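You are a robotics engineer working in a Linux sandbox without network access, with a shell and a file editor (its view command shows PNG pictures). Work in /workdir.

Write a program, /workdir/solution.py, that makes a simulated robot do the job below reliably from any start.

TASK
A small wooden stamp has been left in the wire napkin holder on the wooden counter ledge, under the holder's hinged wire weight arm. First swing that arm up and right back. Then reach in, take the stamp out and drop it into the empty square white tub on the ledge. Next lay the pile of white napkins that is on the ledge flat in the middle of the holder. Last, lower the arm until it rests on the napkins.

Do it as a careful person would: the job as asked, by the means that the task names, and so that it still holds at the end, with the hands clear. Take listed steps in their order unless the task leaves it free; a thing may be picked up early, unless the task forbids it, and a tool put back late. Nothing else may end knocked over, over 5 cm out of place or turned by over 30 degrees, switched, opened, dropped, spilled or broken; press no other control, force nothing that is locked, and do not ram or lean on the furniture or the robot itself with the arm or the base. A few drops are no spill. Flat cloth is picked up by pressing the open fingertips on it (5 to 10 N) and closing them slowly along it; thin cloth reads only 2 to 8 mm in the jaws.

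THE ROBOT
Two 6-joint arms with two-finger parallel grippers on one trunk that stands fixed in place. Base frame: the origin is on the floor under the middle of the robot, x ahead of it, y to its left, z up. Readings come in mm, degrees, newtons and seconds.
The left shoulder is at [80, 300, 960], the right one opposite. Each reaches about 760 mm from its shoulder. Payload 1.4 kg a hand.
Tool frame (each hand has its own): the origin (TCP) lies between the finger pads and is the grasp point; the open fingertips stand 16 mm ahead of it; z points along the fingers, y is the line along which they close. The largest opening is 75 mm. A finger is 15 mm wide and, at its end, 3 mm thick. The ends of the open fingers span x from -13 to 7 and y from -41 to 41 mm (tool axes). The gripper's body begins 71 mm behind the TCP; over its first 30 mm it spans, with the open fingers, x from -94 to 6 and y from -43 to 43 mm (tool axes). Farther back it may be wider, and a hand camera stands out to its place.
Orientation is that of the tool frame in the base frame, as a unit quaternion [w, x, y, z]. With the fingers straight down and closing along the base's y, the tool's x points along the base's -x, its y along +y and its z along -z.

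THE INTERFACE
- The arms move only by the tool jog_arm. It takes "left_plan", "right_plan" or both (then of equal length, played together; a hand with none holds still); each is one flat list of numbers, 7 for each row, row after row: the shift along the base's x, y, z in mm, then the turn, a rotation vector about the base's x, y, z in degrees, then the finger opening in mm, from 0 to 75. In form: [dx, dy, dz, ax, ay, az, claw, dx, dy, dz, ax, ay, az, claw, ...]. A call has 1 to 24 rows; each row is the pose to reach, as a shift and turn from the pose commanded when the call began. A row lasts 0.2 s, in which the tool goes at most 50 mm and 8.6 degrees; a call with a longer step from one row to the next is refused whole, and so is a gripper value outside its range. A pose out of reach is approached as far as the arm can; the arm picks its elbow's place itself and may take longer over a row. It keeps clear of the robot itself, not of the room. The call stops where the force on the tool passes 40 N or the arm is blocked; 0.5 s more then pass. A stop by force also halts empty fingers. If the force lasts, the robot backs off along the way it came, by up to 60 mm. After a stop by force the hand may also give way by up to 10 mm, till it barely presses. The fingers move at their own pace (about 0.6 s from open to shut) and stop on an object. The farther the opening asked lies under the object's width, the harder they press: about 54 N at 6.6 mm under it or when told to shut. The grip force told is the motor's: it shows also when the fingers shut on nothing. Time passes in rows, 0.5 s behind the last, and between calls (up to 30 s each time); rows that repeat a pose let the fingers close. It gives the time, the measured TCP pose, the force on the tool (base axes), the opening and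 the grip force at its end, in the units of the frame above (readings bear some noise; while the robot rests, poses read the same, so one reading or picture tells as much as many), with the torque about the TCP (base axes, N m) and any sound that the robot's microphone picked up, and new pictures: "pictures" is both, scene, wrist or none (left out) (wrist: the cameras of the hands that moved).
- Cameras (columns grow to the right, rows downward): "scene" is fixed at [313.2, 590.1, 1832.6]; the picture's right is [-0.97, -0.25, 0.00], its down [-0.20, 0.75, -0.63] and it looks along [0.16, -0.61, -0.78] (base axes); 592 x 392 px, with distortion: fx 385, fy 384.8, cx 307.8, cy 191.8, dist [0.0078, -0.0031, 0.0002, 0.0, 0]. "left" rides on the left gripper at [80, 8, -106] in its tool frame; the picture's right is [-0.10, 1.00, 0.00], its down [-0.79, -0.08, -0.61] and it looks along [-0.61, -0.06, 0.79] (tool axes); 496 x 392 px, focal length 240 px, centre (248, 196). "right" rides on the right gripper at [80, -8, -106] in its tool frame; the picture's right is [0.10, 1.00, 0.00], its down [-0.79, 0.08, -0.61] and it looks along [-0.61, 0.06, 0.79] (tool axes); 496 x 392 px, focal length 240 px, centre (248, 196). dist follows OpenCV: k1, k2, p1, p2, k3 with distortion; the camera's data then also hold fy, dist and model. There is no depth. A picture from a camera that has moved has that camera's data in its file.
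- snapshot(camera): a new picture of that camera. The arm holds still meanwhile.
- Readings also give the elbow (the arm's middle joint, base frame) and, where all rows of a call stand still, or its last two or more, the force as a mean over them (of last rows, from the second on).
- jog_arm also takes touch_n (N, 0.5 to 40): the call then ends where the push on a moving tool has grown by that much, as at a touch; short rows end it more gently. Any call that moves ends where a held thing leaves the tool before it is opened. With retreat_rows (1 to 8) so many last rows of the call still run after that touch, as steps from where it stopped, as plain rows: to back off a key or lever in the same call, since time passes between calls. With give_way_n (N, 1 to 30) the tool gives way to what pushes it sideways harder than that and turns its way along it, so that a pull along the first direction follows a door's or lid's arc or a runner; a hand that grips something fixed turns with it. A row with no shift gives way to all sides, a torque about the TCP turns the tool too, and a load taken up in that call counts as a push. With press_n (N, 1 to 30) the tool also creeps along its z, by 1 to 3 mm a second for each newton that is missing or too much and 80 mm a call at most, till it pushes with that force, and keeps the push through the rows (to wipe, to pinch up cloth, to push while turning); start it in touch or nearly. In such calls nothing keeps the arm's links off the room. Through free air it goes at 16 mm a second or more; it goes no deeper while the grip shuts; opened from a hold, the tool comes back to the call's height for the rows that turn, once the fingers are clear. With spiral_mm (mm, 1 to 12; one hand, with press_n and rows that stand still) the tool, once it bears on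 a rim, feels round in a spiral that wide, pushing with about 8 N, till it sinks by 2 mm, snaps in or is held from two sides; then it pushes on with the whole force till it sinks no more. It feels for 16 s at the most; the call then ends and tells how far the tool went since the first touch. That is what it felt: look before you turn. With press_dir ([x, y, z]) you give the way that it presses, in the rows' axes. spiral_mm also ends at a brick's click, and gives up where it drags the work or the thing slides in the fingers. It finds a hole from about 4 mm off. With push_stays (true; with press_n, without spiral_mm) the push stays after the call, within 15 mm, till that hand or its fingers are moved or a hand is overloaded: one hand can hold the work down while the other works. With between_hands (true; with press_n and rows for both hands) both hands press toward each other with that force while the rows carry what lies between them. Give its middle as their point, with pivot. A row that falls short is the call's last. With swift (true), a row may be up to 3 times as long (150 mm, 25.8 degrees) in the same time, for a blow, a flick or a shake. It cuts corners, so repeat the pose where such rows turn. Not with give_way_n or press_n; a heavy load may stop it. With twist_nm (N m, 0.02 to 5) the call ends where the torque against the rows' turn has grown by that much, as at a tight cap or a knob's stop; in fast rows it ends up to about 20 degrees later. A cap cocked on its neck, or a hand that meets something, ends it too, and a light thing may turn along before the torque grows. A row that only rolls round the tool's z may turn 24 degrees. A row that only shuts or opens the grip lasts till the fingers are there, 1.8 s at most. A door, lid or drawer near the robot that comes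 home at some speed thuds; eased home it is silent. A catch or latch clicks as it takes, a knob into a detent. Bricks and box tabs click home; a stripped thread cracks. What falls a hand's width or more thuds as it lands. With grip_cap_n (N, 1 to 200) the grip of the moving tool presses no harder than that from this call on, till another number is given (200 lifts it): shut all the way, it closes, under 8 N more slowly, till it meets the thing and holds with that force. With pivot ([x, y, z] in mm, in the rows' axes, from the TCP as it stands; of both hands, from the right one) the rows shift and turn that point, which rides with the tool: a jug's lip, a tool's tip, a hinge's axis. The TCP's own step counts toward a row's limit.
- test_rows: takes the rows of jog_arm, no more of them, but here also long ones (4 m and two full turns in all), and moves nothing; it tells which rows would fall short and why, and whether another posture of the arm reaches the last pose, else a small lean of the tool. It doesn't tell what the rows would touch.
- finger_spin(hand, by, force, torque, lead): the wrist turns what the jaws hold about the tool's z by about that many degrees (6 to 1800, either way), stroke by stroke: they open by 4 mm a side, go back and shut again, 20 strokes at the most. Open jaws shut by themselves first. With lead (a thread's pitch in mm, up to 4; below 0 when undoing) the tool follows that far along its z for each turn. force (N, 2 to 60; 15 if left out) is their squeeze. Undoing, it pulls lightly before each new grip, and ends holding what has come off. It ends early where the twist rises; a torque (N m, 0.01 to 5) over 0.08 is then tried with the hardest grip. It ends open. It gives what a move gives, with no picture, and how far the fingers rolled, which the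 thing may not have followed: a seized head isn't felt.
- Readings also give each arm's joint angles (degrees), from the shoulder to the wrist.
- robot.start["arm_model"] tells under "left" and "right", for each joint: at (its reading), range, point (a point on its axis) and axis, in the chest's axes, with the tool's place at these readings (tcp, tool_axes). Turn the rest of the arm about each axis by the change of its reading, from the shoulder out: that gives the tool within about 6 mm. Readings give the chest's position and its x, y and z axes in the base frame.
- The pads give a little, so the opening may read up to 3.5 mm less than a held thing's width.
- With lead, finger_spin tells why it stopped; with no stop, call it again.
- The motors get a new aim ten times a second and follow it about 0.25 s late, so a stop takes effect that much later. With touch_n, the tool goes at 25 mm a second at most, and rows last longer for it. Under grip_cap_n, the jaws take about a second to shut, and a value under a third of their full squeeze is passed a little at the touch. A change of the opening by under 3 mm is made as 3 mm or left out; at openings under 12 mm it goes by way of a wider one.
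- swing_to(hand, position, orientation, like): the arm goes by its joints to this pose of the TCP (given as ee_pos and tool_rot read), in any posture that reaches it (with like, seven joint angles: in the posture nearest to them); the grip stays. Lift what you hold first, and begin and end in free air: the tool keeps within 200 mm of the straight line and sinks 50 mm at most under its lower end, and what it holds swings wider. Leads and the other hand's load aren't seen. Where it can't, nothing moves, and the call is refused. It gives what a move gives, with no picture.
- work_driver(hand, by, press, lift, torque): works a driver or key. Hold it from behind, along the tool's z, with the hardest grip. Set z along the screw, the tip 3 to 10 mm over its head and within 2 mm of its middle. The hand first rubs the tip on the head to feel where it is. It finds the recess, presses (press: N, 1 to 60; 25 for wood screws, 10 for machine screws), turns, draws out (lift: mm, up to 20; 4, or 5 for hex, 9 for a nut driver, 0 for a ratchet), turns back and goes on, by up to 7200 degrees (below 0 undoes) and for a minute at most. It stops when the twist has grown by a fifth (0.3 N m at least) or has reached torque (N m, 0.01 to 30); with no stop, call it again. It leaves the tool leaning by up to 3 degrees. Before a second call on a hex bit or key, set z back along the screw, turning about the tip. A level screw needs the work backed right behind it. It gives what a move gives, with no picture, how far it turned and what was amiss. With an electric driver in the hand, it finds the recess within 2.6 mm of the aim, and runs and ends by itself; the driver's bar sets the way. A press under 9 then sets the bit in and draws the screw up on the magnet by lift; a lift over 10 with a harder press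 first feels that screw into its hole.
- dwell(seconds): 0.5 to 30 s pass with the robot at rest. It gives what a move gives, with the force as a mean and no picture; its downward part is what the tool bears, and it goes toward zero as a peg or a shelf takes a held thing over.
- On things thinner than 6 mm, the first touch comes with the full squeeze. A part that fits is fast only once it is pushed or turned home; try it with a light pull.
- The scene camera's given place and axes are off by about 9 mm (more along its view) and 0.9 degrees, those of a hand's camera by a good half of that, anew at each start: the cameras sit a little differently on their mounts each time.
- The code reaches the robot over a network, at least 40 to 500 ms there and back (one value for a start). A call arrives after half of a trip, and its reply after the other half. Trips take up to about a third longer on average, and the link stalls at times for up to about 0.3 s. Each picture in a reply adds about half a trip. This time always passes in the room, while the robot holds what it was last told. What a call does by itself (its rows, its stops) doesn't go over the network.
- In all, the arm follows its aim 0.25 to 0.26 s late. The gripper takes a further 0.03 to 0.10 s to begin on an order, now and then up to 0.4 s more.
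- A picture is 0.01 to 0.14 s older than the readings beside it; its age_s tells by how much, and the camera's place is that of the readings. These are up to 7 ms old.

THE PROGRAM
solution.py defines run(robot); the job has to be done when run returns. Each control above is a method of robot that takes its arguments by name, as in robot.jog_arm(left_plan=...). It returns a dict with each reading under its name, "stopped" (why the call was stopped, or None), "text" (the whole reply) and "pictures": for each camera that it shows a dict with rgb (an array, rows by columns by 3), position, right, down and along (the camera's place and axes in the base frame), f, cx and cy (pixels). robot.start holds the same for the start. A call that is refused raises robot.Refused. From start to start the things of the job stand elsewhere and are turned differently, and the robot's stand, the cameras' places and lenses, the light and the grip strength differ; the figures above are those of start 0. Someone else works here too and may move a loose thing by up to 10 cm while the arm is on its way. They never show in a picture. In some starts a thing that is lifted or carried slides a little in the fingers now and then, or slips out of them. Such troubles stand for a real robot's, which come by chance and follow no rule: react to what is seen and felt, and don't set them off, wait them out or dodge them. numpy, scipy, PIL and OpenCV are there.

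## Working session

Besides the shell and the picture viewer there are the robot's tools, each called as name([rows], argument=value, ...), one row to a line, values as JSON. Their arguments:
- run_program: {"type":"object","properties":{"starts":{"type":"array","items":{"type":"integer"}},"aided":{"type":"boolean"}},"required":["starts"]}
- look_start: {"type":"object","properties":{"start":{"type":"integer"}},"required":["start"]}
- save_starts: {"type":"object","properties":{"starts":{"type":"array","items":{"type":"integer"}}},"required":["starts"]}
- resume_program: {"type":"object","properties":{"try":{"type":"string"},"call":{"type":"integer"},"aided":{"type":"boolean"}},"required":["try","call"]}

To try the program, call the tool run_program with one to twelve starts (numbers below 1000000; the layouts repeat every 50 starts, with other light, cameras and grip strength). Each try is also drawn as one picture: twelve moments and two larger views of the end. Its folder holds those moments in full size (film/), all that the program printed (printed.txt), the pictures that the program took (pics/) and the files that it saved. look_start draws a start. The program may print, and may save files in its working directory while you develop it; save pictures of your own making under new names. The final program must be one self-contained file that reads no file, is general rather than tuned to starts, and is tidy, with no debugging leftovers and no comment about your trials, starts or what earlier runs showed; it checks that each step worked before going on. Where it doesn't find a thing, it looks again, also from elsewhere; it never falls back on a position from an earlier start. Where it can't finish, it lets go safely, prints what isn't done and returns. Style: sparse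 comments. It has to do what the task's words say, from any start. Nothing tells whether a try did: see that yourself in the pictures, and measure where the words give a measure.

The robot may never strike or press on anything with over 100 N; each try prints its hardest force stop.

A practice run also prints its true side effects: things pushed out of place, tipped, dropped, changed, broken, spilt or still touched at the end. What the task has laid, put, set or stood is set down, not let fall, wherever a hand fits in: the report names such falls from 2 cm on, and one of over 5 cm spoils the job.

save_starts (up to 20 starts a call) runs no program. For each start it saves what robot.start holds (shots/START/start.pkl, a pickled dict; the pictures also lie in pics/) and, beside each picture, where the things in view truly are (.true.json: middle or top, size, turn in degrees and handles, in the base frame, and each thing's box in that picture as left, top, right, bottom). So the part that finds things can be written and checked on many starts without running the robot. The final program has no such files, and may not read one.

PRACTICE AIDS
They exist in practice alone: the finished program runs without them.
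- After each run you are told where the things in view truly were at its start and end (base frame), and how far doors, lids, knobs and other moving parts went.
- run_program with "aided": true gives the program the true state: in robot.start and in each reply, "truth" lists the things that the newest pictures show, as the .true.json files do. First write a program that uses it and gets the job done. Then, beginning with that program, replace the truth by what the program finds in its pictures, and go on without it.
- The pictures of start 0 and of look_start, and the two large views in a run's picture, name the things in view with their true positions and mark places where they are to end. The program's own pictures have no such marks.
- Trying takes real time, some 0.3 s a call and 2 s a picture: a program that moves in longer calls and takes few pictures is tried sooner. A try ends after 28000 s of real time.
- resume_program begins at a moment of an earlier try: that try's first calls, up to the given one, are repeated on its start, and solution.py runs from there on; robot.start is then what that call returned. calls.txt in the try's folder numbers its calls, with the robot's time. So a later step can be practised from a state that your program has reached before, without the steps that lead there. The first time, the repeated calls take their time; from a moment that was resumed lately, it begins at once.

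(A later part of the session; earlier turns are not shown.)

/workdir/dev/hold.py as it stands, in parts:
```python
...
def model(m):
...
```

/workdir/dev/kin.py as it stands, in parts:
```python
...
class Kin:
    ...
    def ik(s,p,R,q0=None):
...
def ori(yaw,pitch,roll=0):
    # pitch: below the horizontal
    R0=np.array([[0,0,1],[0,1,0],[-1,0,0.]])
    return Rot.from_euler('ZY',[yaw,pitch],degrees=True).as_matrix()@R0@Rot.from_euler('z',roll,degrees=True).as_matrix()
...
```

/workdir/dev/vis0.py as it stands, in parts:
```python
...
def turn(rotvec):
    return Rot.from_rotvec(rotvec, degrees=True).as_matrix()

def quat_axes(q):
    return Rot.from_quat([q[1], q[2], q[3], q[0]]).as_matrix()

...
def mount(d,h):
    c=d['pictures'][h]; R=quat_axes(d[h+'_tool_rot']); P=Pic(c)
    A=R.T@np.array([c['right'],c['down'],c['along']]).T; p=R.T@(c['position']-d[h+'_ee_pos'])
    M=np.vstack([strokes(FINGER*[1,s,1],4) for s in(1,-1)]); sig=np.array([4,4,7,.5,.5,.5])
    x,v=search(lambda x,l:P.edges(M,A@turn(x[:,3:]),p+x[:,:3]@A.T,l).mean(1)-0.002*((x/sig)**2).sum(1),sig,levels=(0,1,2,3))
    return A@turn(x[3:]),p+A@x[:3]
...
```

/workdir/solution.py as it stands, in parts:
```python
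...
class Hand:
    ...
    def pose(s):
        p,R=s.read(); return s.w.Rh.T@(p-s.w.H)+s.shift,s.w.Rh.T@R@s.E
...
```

```bash
cd /workdir && cat dev/mot0.py && sed -n '/^def main/,$p' solution.py && cat dev/zoom.py && cat dev/hold.py
```

```text
import pickle
LOG=[]; TXT=open('log.txt','w')
np.set_printoptions(suppress=True,precision=1,linewidth=200)
def say(*a): print(*a,file=TXT,flush=True)
def ori(yaw,pitch,roll=0):
    R0=np.array([[0,0,1],[0,1,0],[-1,0,0.]])
    return Rot.from_euler('ZY',[yaw,pitch],degrees=True).as_matrix()@R0@turn([0,0,roll])
def holder_wires():
    r=[strokes([(-75.5,-101,12),(-75.5,101,12),(75.5,101,12),(75.5,-101,12),(-75.5,-101,12)],9,1.5)]
    r+=[strokes([(-71,y,12.2),(60,y,12.2)],11,1.0) for y in 23.15*np.arange(-3.5,4)]
    r.append(strokes([(75.5,-30,15),(75.5,-30,68),(75.5,-23,75.5),(75.5,23,75.5),(75.5,30,68),(75.5,30,15)],11,0.9))
    an=np.linspace(0,np.pi,9)
    for y in(-101,101):
        for x in(-37.6,37.6):
            r.append(strokes([(x+26.3,y,15),*np.c_[x+26.3*np.cos(an),0*an+y,62.2+26.3*np.sin(an)],(x-26.3,y,15)],8,1.2))
    return np.vstack(r)
def sides(M,eye):
    n=np.cross(M[:,3:6],M[:,:3]-eye); n*=M[:,6:]/np.linalg.norm(n,axis=1)[:,None]
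    A=M.copy();B=M.copy();A[:,:3]+=n;B[:,:3]-=n; return np.vstack([A,B])
class World:
    def __init__(s,robot):
        s.r=robot; s.last=dict(robot.start); s.truth={}; s.upd(robot.start)
        T=s.truth; h=T['wire napkin holder']; s.H=np.array(h['centre']); s.H[2]=h['foot_top_z'][0]
        v=np.array(T['tip tin']['centre'])-s.H; s.yaw=np.degrees(np.arctan2(v[1],v[0])-np.arctan2(405,137.2)); s.Rh=turn([0,0,s.yaw])
    def upd(s,o):
        s.last.update(o)
        if o.get('truth'): s.truth.update({t['name']:t for t in o['truth']})
    def tr(s,n):
        t=s.truth[n]; return s.Rh.T@(t['centre']-s.H)
    def report(s):
        say('   TRUTH arm',s.truth['napkin weight arm']['now'],*[f"{n[:6]} {s.tr(n)} y{s.truth[n]['yaw']-s.yaw:.0f} t{s.truth[n]['tilt']}" for n in('wire napkin holder','loyalty stamp','plastic tub','napkin pile')])
class Hand:
    def __init__(s,w,h):
        s.w=w; s.h=h; s.mt=mount(w.r.start,h); s.shift=np.zeros(3); s.E=np.eye(3); s.claw=75; s.sync()
    def read(s): return np.array(s.w.last[s.h+'_ee_pos']),quat_axes(s.w.last[s.h+'_tool_rot'])
    def sync(s): s.cp,s.cR=s.read()
    def pose(s):
        p,R=s.read(); return s.w.Rh.T@(p-s.w.H)+s.shift,s.w.Rh.T@R@s.E
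    def base(s,p,R): return s.w.Rh@(np.array(p,float)-s.shift)+s.w.H,s.w.Rh@R@s.E.T
    def send(s,poses,step=30,astep=7,hold=0,**kw):
        pts=[]; p0,R0=s.cp,s.cR
        for p,R in poses:
            a=Rot.from_matrix(R@R0.T).as_rotvec(degrees=True); n=int(max(1,np.ceil(np.linalg.norm(p-p0)/step),np.ceil(np.linalg.norm(a)/astep)))
            pts+=[(p0+(p-p0)*i/n,turn(a*i/n)@R0) for i in range(1,n+1)]; p0,R0=p,R
        pts+=[pts[-1]]*hold
        for i in range(0,len(pts),24):
            c=pts[i:i+24]
            o=s.w.r.jog_arm(**{s.h+'_plan':[float(v) for p,R in c for v in(*(p-s.cp),*Rot.from_matrix(R@s.cR.T).as_rotvec(degrees=True),s.claw)]},**kw)
            s.w.upd(o); s.cp,s.cR=c[-1]
            extra=[l for l in o['text'].split('\n') if not l.startswith(('left_','right_','chest','clock')) and 'joints allow' not in l]
            p,R=s.read(); say(s.h,'t%.1f'%o['clock'],s.pose()[0],'lag',s.w.Rh.T@(p-s.cp),Rot.from_matrix(R@s.cR.T).as_rotvec(degrees=True),'F',o[s.h+'_ft_force'],'w',o[s.h+'_width'],o[s.h+'_gripper_force'],np.array(o[s.h+'_joint angles']).round().astype(int)[[0,1,3,4,5,6]],*extra)
            if o['stopped']: s.sync(); break
        return o
    def go(s,p,R,claw=None,tol=None,**kw):
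        if claw is not None: s.claw=claw
        tp,tR=s.base(p,R); o=s.send([(tp,tR)],**kw)
        for i in range(4):
            p1,R1=s.read()
            if tol is None or o['stopped'] or np.linalg.norm(tp-p1)<tol: break
            o=s.send([(s.cp+tp-p1,tR@R1.T@s.cR)])
        return o
    def by(s,d,**kw): return s.send([(s.cp+s.w.Rh@np.array(d,float),s.cR)],**kw)
    def grip(s,claw,**kw):
        s.claw=claw; return s.send([(s.cp,s.cR)],hold=2,**kw)
    def snap(s,tag=''):
        o=s.w.r.snapshot(camera=s.h); s.w.upd(o); c=o['pictures'][s.h]
        LOG.append({'tag':tag,'cam':s.h,'pic':c,'state':{k:v for k,v in s.w.last.items() if k not in('pictures','arm_model')},'truth':dict(s.w.truth),'pose':s.pose(),'mt':s.mt})
        s.w.report(); return c
    def locate(s):
        c=s.snap('h'); P=Pic(c,hand_mask(*s.mt,s.w.last[s.h+'_width'],c)); p,R=s.pose(); M=sides(holder_wires(),p+R@s.mt[1]); sig=np.array([7,7,7,3,3,3.])
        def sc(x,l):
            Q=R@turn(x[:,3:]); return P.edges(M,Q@s.mt[0],p+x[:,:3]+Q@s.mt[1],l).mean(1)-0.0002*((x/sig)**2).sum(1)
        x,v=search(sc,sig,levels=(1,2,3)); s.shift=s.shift+x[:3]; s.E=s.E@turn(x[3:]); say('locate',x,round(v,2))
def run(robot):
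    w=World(robot); L=Hand(w,'left'); R=Hand(w,'right')
    try:
        for h,sg in((L,1),(R,-1)):
            h.send([(np.array([290,300*sg,1000.]),ori(0,85)),(np.array([w.H[0]-170,290*sg,1100]),ori(0,60))])
        main(w,L,R)
    finally: pickle.dump(LOG,open('log.pkl','wb'))
def ball(deg):
    e=np.radians(deg-24.7); return np.array([75.5-116.5*np.cos(e),0,75.3+116.5*np.sin(e)])
def main(w,L,R):
    L.go([-40,200,190],ori(-70,25))
    R.go([-115,-40,125],ori(20,45)); R.locate()
    G=np.array([-3,0,8.]); O=ori(12,30)
    R.go(ball(32.1)-O@(G+[0,0,35]),O,claw=50); R.locate()
    R.go([-60,-40,190],ori(15,15),claw=0)
    for z in (260,190,140):
        O1=ori(15,15); R.go(np.array([70,-50,z])-O1@[0,0,16],O1,tol=2); say('probe',z)
        for i in range(9):
            R.by([4,0,0]); p,Q=R.pose(); say('      tip',p+Q@[0,0,16])
        L.snap(); R.by([-40,0,0])
    R.go([-60,-40,190],ori(15,15),claw=50)
    R.go(ball(32.1)-O@(G+[0,0,35]),O,claw=50); R.locate()
    R.go(ball(32.1)-O@G,O,claw=30,tol=1.,step=10); R.locate();R.go(ball(32.1)-O@G,O,claw=30,tol=1.,step=10)
    R.grip(0,grip_cap_n=3); R.snap()
    def o(a): return turn([0,np.interp(a,[32,130],[0,-15]),0])@O
    def arc(a,b): R.send([R.base(ball(t)-o(t)@G,o(t)) for t in np.linspace(a,b,int(abs(a-b)/4)+2)[1:]]); R.snap()
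    arc(32,65); arc(65,100); arc(100,116); arc(116,122)
    R.grip(20); R.snap()
    R.by([-30,-6,0]); R.snap(); L.snap()
    O1=ori(12,15)
    R.go(np.array([55,0,135])-O1@[0,0,16],O1,claw=20,tol=2)
    for i in range(6):
        R.by([7,0,0]); p,Q=R.pose(); say('      tip',p+Q@[0,0,16]); R.snap()
    R.by([-50,0,20]); R.snap(); L.snap()
import sys,cv2,numpy as np
# out scale cols file:x0,y0,x1,y1 ...
out=sys.argv[1]; k=float(sys.argv[2]); cols=int(sys.argv[3]); ims=[]
for a in sys.argv[4:]:
    f,_,b=a.partition(':'); im=cv2.imread(f)
    if b:
        x0,y0,x1,y1=map(int,b.split(',')); im=im[y0:y1,x0:x1]
    if 'left' in f or 'right' in f: im=im[::-1,::-1]
    im=cv2.resize(np.ascontiguousarray(im),None,fx=k,fy=k,interpolation=cv2.INTER_CUBIC if k>1 else cv2.INTER_AREA)
    cv2.putText(im,f.split('/')[-1][:-4],(4,14),0,0.45,(0,255,0),1); ims.append(im)
H=max(i.shape[0] for i in ims);W=max(i.shape[1] for i in ims)
ims=[cv2.copyMakeBorder(i,0,H-i.shape[0],0,W-i.shape[1],0) for i in ims]
while len(ims)%cols: ims.append(ims[0]*0)
cv2.imwrite(out,np.vstack([np.hstack(ims[i:i+cols]) for i in range(0,len(ims),cols)]))
from vis0 import *
import pickle,time,json
from scipy.optimize import minimize
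np.set_printoptions(suppress=True,precision=1,linewidth=170)
def seg(a,b,n,w=1):
    a=np.array(a,float);b=np.array(b,float); return [[*(a+(b-a)*(i+.5)/n),*((b-a)/np.linalg.norm(b-a)),w] for i in range(n)]
def model(m):
    a,b,z,sp,zw,h0,h1,ht,hy,hz,by,r0,r1,r2,r3=m; r=[]
    for s in(1,-1):
        r+=seg((s*a,-b,z),(s*a,b,z),30 if s<0 else 20,r0)+seg((-a,s*b,z),(a,s*b,z),18,r0)
        for i in range(4): r+=seg((-a+4,s*sp*(i+.5),zw),(a-15,s*sp*(i+.5),zw),12,r1)
        r+=seg((a,s*hy,z+3),(a,s*hy,hz-10),5,r3)
        for t in(1,-1):
            rad=(h1-h0)/2; cx=t*(h0+h1)/2
            for e in(h0,h1): r+=seg((t*e,s*by,z+3),(t*e,s*by,ht-rad),7,r2)
            an=np.linspace(0,np.pi,9); P=np.c_[cx+rad*np.cos(an),0*an+s*by,ht-rad+rad*np.sin(an)]
            for p,q in zip(P,P[1:]): r+=seg(p,q,1,r2)
    r+=seg((a,-hy+8,hz),(a,hy-8,hz),4,r3)
    return np.array(r)
m=np.array([75.5,101,12,23.2,12.3,11.3,64,89,30,75.3,101,1.8,1.3,1.5,1.3])
def sides(M,eye):
    n=np.cross(M[:,3:6],M[:,:3]-eye); n*=M[:,6:]/np.linalg.norm(n,axis=1)[:,None]
    A=M.copy();B=M.copy();A[:,:3]+=n;B[:,:3]-=n; return np.vstack([A,B])
def frame(T):
    h=T['wire napkin holder']; H=np.array(h['centre']); H[2]=h['foot_top_z'][0]
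    v=np.array(T['tip tin']['centre'])-H; yaw=np.degrees(np.arctan2(v[1],v[0])-np.arctan2(405,137.2))
    return H,turn([0,0,yaw])
if __name__=='__main__':
    D=[]
    for run,s in(('005',0),('007',0),('007',6),('007',21)):
        d=pickle.load(open(f'shots/{s}/start.pkl','rb')); MT={h:mount(d,h) for h in('left','right')}
        H,Rh=frame({x['name']:x for x in json.load(open(f'shots/{s}/pics/000_scene.true.json'))['things']})
        for e in pickle.load(open(f'runs/{run}_start{s}/log.pkl','rb')):
            h=e['cam']
            if h=='scene' or e['tag'] in('survey','g'): continue
            st=e['state']
            if abs(st[h+'_ee_pos'][1])>250: continue
            D.append(dict(s=s,h=h,P=Pic(e['pic'],hand_mask(*MT[h],st[h+'_width'],e['pic'])),mt=MT[h],p=Rh.T@(st[h+'_ee_pos']-H),R=Rh.T@quat_axes(st[h+'_tool_rot']),q=st[h+'_joint angles'],F=st[h+'_ft_force'],Mo=st[h+'_moment'],Rh=Rh))
    sig=np.array([7,7,7,3,3,3.])
    def cam(d,x):
        R=d['R']@turn(x[:,3:]); return R@d['mt'][0],d['p']+x[:,:3]+R@d['mt'][1]
    def sc(d,M,x,l): return d['P'].edges(sides(M,d['p']+d['R']@d['mt'][1]),*cam(d,x),l).mean(1)-0.0002*((x/sig)**2).sum(1)
    for it in range(3):
        M=model(m); t=time.time()
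        for d in D:
            d['x'],d['v']=search(lambda x,l:sc(d,M,x,l),sig,keep=16,levels=(1,2,3))
        print(time.time()-t,len(D),np.mean([d['v'] for d in D]))
        def f(v):
            M=model(m+v*np.array([0,1,0]+[1]*12)); return -np.mean([sc(d,M,d['x'][None],3)[0] for d in D])
        r=minimize(f,np.zeros(15),method='L-BFGS-B',options=dict(eps=0.1,maxiter=25)); m=m+r.x; print(m)
    for d in D: print(d['s'],d['h'],d['p'],d['x'],round(d['v'],2),d['F'],d['Mo'])
    ims=[]
    for d in sorted(D,key=lambda d:d['v'])[:3]+D[10:40:5]:
        u,v,_,_=d['P'].trace(M,*cam(d,d['x'][None])); im=d['P'].rgb[:,:,::-1].copy()
        for a,b in zip(u[0],v[0]): cv2.circle(im,(int(a),int(b)),0,(0,255,0),-1)
        ims.append(im[260::-1,::-1])
    cv2.imwrite('pics/a.png',cv2.resize(np.vstack([np.hstack(ims[i:i+3]) for i in(0,3,6)]),None,fx=1.25,fy=1.25))
    pickle.dump([(d['P'].rgb,*[a[0] for a in cam(d,d['x'][None])]) for d in D],open('dev/views.pkl','wb'))
    pickle.dump([{k:v for k,v in d.items() if k!='P'} for d in D],open('dev/errs.pkl','wb'))
```

View /workdir/start0/pics/000_scene.png

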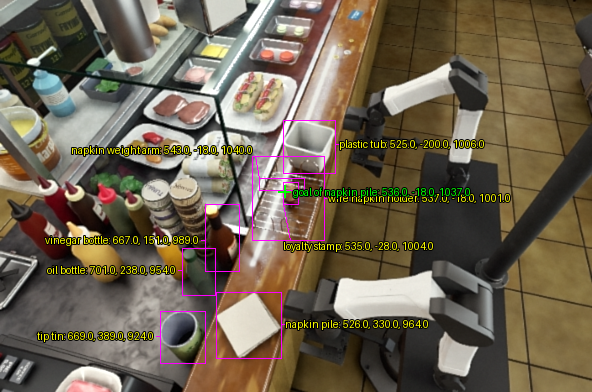

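```bash
cd /workdir && ls runs/007_start0 runs/007_start0/pics runs/009_start0 | head -100; cat shots/0/pics/000_scene.true.json | head -150; python -c "
import pickle
d=pickle.load(open('shots/0/start.pkl','rb'));print(d['arm_model']['left']); print(d['text'])"
```

```text
runs/007_start0:
calls.txt
film
film.png
log.pkl
pics
printed.txt
solution.py

runs/007_start0/pics:
000_left.json
000_left.png
000_right.json
000_right.png
000_scene.json
000_scene.png
003_left.json
003_left.png
007_right.json
007_right.png
008_scene.json
008_scene.png
010_left.json
010_left.png
012_left.json
012_left.png
015_left.json
015_left.png
017_left.json
017_left.png
019_left.json
019_left.png
022_left.json
022_left.png
024_left.json
024_left.png
029_right.json
029_right.png
031_right.json
031_right.png
034_right.json
034_right.png
036_right.json
036_right.png
038_right.json
038_right.png
041_right.json
041_right.png
046_right.json
046_right.png
049_right.json
049_right.png
050_left.json
050_left.png
052_right.json
052_right.png
056_right.json
056_right.png

runs/009_start0:
calls.txt
film
film.png
log.pkl
log.txt
pics
printed.txt
solution.py
{"time_s": 0.0, "things": [{"name": "napkin weight arm", "centre": [543.0, -18.0, 1040.0], "moves": "turns", "axis": [-0.01, 1.0, 0.0], "pivot": [612.0, -17.0, 1031.0], "now": 32.1, "shut_open": [0.0, 130.0], "box": [259, 178, 304, 190]}, {"name": "loyalty stamp", "centre": [535.0, -28.0, 1004.0], "size": [34.0, 34.0, 68.0], "yaw": 1.0, "tilt": 0, "foot_top_z": [970.0, 1038.0], "box": [283, 182, 298, 204]}, {"name": "plastic tub", "centre": [525.0, -200.0, 1006.0], "size": [110.0, 120.0, 100.0], "yaw": 83.0, "tilt": 0, "foot_top_z": [956.0, 1056.0], "box": [283, 120, 335, 173]}, {"name": "napkin pile", "centre": [526.0, 330.0, 964.0], "size": [100.0, 105.0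, 16.0], "yaw": 50.0, "tilt": 0, "foot_top_z": [956.0, 972.0], "box": [216, 292, 281, 358]}, {"name": "wire napkin holder", "centre": [537.0, -18.0, 1001.0], "size": [155.0, 204.0, 90.0], "yaw": 1.0, "tilt": 0, "foot_top_z": [956.0, 1047.0], "box": [252, 156, 324, 240]}, {"name": "tip tin", "centre": [669.0, 389.0, 924.0], "size": [80.0, 80.0, 125.0], "yaw": -49.0, "tilt": 0, "foot_top_z": [861.0, 986.0], "box": [160, 311, 205, 363]}, {"name": "vinegar bottle", "centre": [667.0, 151.0, 989.0], "size": [66.0, 66.0, 256.0], "yaw": -54.0, "tilt": 0, "foot_top_z": [861.0, 1117.0], "box": [205, 204, 239, 271]}, {"name": "oil bottle", "centre": [701.0, 238.0, 954.0], "size": [50.0, 50.0, 185.0], "yaw": 1.0, "tilt": 0, "foot_top_z": [861.0, 1046.0], "box": [182, 248, 215, 295]}]}{'at': [0.33, 7.89, 0.0, 118.39, 53.54, 89.66, -0.28], 'range': [[-148.0, 173.0], [-88.0, 118.0], [0.0, 0.0], [2.0, 175.0], [-88.0, 88.0], [2.0, 178.0], [-118.0, 118.0]], 'point': [[60.0, 300.0, -40.9], [80.0, 299.9, 0.0], [80.0, 299.9, 0.0], [116.2, 299.7, 261.5], [349.2, 298.3, 164.9], [389.0, 298.1, 91.0], [349.6, 298.1, 55.6]], 'axis': [[0.0, 0.0, -1.0], [0.0057, 1.0, 0.0], [0.0, 0.0, 0.0], [0.0057, 1.0, 0.0], [0.0057, 1.0, 0.0], [1.0, -0.0057, 0.003], [-0.003, 0.0059, 1.0]], 'slides': [False, False, False, False, False, False, False], 'tcp': [306.0, 297.8, -75.6], 'tool_axes': [[-0.9999, 0.0106, -0.0031], [0.0107, 0.9999, -0.0059], [0.003, -0.0059, -1.0]]}
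clock: 0.0
left_ee_pos: [306.0, 297.8, 884.5]
left_tool_rot: [0.002, 0.005, 1.0, -0.003]
left_ft_force: [0.4, -1.2, -0.4]
left_moment: [0.0, -0.02, -0.03]
left_width: 75.1
left_gripper_force: 0.0
left_joint angles: [0.3, 7.9, 0.0, 118.4, 53.5, 89.7, -0.3]
left_elbow: [115.8, 300.0, 1221.8]
right_ee_pos: [306.0, -299.6, 884.2]
right_tool_rot: [0.001, -0.005, 1.0, -0.003]
right_ft_force: [-0.4, -0.4, 0.4]
right_moment: [0.0, 0.02, 0.03]
right_width: 75.1
right_gripper_force: 0.1
right_joint angles: [0.3, 8.0, 0.0, 118.4, 53.5, 90.3, -0.3]
right_elbow: [116.9, -300.0, 1221.1]
chest position: [0.0, -0.2, 960.2]
chest axes: [[1.0, 0.0, 0.0], [0.0, 1.0, 0.0], [0.0, 0.0, 1.0]]
```

```bash
cd /workdir && cat > dev/reach2.py <<'E'
import sys; sys.path.insert(0,'dev')
from kin import *
np.set_printoptions(suppress=True,precision=0,linewidth=200)
d=pickle.load(open('shots/0/start.pkl','rb'))
k=Kin(d['arm_model']['left'])
for roll in (90,-90):
  for pitch in (-10,0,10,20,30):
    row=[]
    for y in (180,300,400):
        ok=[]
        q=np.array([0,60,60,-20,90,roll*1.])
        for x in range(700,300,-10):
            q,e=k.ik(np.array([x,y,965]),ori(0,pitch,roll),q)
            if e<1: ok.append(x); ql=q.copy()
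        row.append((min(ok) if ok else None,ql))
    print(roll,pitch,row)
E
python dev/reach2.py
```

```text
90 -10 [(580, array([ 25.,  45., 122., -88., 114., -95.])), (610, array([  6.,  44., 123., -88.,  96., -91.])), (610, array([ -8.,  44., 123., -87.,  82., -89.]))]
90 0 [(420, array([ 40.,  20., 158., -88., 130., -90.])), (480, array([ 10.,  21., 157., -88., 100., -90.])), (480, array([-12.,  21., 156., -87.,  78., -90.]))]
90 10 [(310, array([ 62., -14., 169., -44., 151., -72.])), (390, array([ 15., -13., 173., -60., 105., -87.])), (380, array([-20., -16., 174., -58.,  71., -94.]))]
90 20 [(310, array([ 60., -23., 160., -11., 145., -59.])), (310, array([ 25., -63., 174.,   1., 114., -81.])), (310, array([ -31.,  -60.,  173.,   -1.,   61., -102.]))]
90 30 [(310, array([ 57., -24., 151.,  10., 137., -52.])), (310, array([ 23., -56., 164.,  14., 109., -78.])), (310, array([ -28.,  -54.,  164.,   13.,   66., -105.]))]
-90 -10 [(None, array([ -28.,  -54.,  164.,   13.,   66., -105.])), (None, array([ -28.,  -54.,  164.,   13.,   66., -105.])), (None, array([ -28.,  -54.,  164.,   13.,   66., -105.]))]
-90 0 [(470, array([ 17.,  20., 157., -88., 107.,  90.])), (480, array([-10.,  21., 157., -88.,  80.,  90.])), (440, array([-34.,  21., 157., -87.,  56.,  90.]))]
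-90 10 [(None, array([-34.,  21., 157., -87.,  56.,  90.])), (None, array([-34.,  21., 157., -87.,  56.,  90.])), (None, array([-34.,  21., 157., -87.,  56.,  90.]))]
-90 20 [(None, array([-34.,  21., 157., -87.,  56.,  90.])), (None, array([-34.,  21., 157., -87.,  56.,  90.])), (None, array([-34.,  21., 157., -87.,  56.,  90.]))]
-90 30 [(None, array([-34.,  21., 157., -87.,  56.,  90.])), (310, array([-23., -56., 164.,  14.,  71.,  78.])), (310, array([-54., -29., 154.,  10.,  46.,  56.]))]
```

```bash
cd /workdir && cat > dev/arm1.py <<'E'
JOINTS = [0, 1, 3, 4, 5, 6]

def facing(yaw, pitch, roll=0.0):
    """Tool axes for fingers that head along yaw and point pitch degrees below level."""
    return Rot.from_euler("ZYZ", [yaw, 90 + pitch, roll], degrees=True).as_matrix()

def gap(a, b):
    """Shift and turn from pose a to pose b."""
    return np.r_[b[0] - a[0], Rot.from_matrix(b[1] @ a[1].T).as_rotvec(degrees=True)]

def moved(pose, change):
    return pose[0] + change[:3], turn(change[3:]) @ pose[1]

class Linkage:
    def __init__(self, model, chest):
        self.rest, self.range, points, self.axes = (np.array(model[k], float)[JOINTS] for k in ("at", "range", "point", "axis"))
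        self.points = points + chest
        self.tool = np.array(model["tcp"]) + chest, np.array(model["tool_axes"]).T

    def forward(self, joints):
        axes, shift, hinges = np.eye(3), np.zeros(3), []
        for point, axis, step in zip(self.points, self.axes, turn(self.axes * (joints - self.rest)[:, None])):
            hinges.append((axes @ point + shift, axes @ axis))
            axes, shift = axes @ step, axes @ (point - step @ point) + shift
        points, lines = np.swapaxes(hinges, 0, 1)
        place = axes @ self.tool[0] + shift
        return (place, axes @ self.tool[1]), np.vstack([np.radians(np.cross(lines, place - points)).T, lines.T])

    def solve(self, pose, joints, margin=0.0):
        weight = np.array([1, 1, 1, 3.5, 3.5, 3.5])
        low, high = self.range[:, 0] + margin + [0, 0, 20, 0, 0, 0], self.range[:, 1] - margin
        for _ in range(60):
            here, jacobian = self.forward(joints)
            error, jacobian = gap(here, pose) * weight, jacobian * weight[:, None]
            if np.linalg.norm(error) < 0.05:
                break
            step = np.linalg.solve(jacobian.T @ jacobian + 0.02 * np.eye(6), jacobian.T @ error)
            joints = np.clip(joints + step * min(1, 15 / np.abs(step).max()), low, high)
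        return joints, np.linalg.norm(error) < 1
E
cat > dev/exp1.py <<'E'
import pickle
np.set_printoptions(suppress=True,precision=1,linewidth=200)
LOG=[]; MOV=[]; TXT=open('log.txt','w')
def say(*a): print(*a,file=TXT,flush=True)
TR={}
def upd(o):
    if o.get('truth'): TR.update({t['name']:t for t in o['truth']})
class Hand:
    def __init__(s,r,h):
        s.r=r; s.h=h; s.o=r.start; s.k=Linkage(r.start['arm_model'][h],np.array(r.start['chest position'])); s.aim=s.read(); s.claw=75; s.mt=mount(r.start,h)
    def read(s): return np.array(s.o[s.h+'_ee_pos']),quat_axes(s.o[s.h+'_tool_rot'])
    def q(s): return np.array(s.o[s.h+'_joint angles'])[JOINTS]
    def ok(s,p): return s.k.solve(p,s.q(),4)[1]
    def go(s,*poses,step=35,tag=''):
        pts=[]; a=s.aim
        for b in poses:
            g=gap(a,b); n=int(max(1,np.ceil(np.linalg.norm(g[:3])/step),np.ceil(np.linalg.norm(g[3:])/7)))
            pts+=[moved(a,g*i/n) for i in range(1,n+1)]; a=b
        for i in range(0,len(pts),24):
            c=pts[i:i+24]; q0=s.q()
            s.o=s.r.jog_arm(**{s.h+'_plan':[float(v) for p in c for v in(*gap(s.aim,p),s.claw)]}); s.aim=c[-1]
            extra=[l for l in s.o['text'].split('\n') if not l.startswith(('left_','right_','chest','clock')) and 'joints allow' not in l]
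            f,J=s.k.forward(s.q()); lead=np.linalg.solve(J,gap(s.read(),s.aim))
            MOV.append(dict(h=s.h,q0=q0,q=s.q(),lead=lead,tag=tag,read=s.read(),aim=s.aim,F=s.o[s.h+'_ft_force'],M=s.o[s.h+'_moment'],extra=extra))
            say(s.h[0],tag,s.read()[0],'fk',gap(f,s.read())[:3],'dq',s.q()-q0,'lead',(lead*100).round().astype(int),*extra)
    def snap(s,tag):
        o=s.r.snapshot(camera=s.h); upd(o)
        LOG.append({'tag':tag,'cam':s.h,'pic':o['pictures'][s.h],'read':s.read(),'q':s.q(),'width':s.o[s.h+'_width'],'truth':dict(TR),'mt':s.mt})
def run(robot):
    upd(robot.start); L=Hand(robot,'left'); R=Hand(robot,'right')
    try: main(robot,L,R)
    finally: pickle.dump((LOG,MOV),open('log.pkl','wb'))
def main(robot,L,R):
    A=np.array
    for h,sg in((L,1),(R,-1)):
        h.go((A([290,300*sg,1000.]),facing(0,85)),(A([380,200*sg,1120.]),facing(-35*sg,70))); h.snap('in')
    h=TR['wire napkin holder']; H=A(h['centre']); H[2]=h['foot_top_z'][0]; yaw=h['yaw']; Rh=turn([0,0,yaw])
    W=lambda p,*o:(Rh@A(p,float)+H,Rh@facing(*o))
    loc=lambda n:Rh.T@(TR[n]['centre']-H)*[1,1,0]
    def best(h,p,y,pitches,roll=0):
        return next((W(p,y,t,roll) for t in pitches if h.ok(W(p,y,t,roll))),h.aim)
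    for h,sg in((L,1),(R,-1)):
        h.go(best(h,[-130,110*sg,150],-30*sg,range(60,20,-5))); h.snap('holder')
        h.go(best(h,[-150,280*sg,170],0,range(65,20,-5))); h.snap('side')
    p=loc('napkin pile'); L.go(best(L,p+[-50,0,85],0,range(60,20,-5))); L.snap('pile')
    for d in([0,0,-10],[0,0,-10],[0,0,10],[0,0,10],[10,0,0],[10,0,0],[-10,0,0],[-10,0,0],[0,10,0],[0,10,0],[0,-10,0],[0,-10,0])[:12]:
        L.go((L.aim[0]+A(d)*[-1,1,1],L.aim[1]),step=5,tag='s')
    L.go(W([-130,p[1],90],0,30,90)); L.snap('pile2')
    g=W([-140,p[1],20],0,25,90)
    say(L.k.solve(g,L.q()),robot.test_rows(left_plan=[*gap(L.aim,g),75])['text'])
    if L.k.solve(g,L.q())[1]: L.go(g); L.snap('pile3')
    t=loc('plastic tub'); R.go(best(R,t+[-50,0,170],0,range(50,10,-5))); R.snap('tub')
    R.go(best(R,t+[0,0,160],0,range(50,10,-5))); R.snap('tub2')
    R.go(best(R,t+[-50,0,170],0,range(60,10,-5),-90)); R.snap('tub3')
E
cat dev/vis0.py dev/arm1.py dev/exp1.py > solution.py; python -c "
import sys; sys.path.insert(0,'dev')
import os; os.chdir('/tmp')
exec(open('/workdir/solution.py').read())
sys.path.insert(0,'/workdir/dev')
from kin import ori
print(np.abs(ori(10,30,40)-facing(10,30,40)).max())"
```

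```text
1.6653345369377348e-16
```

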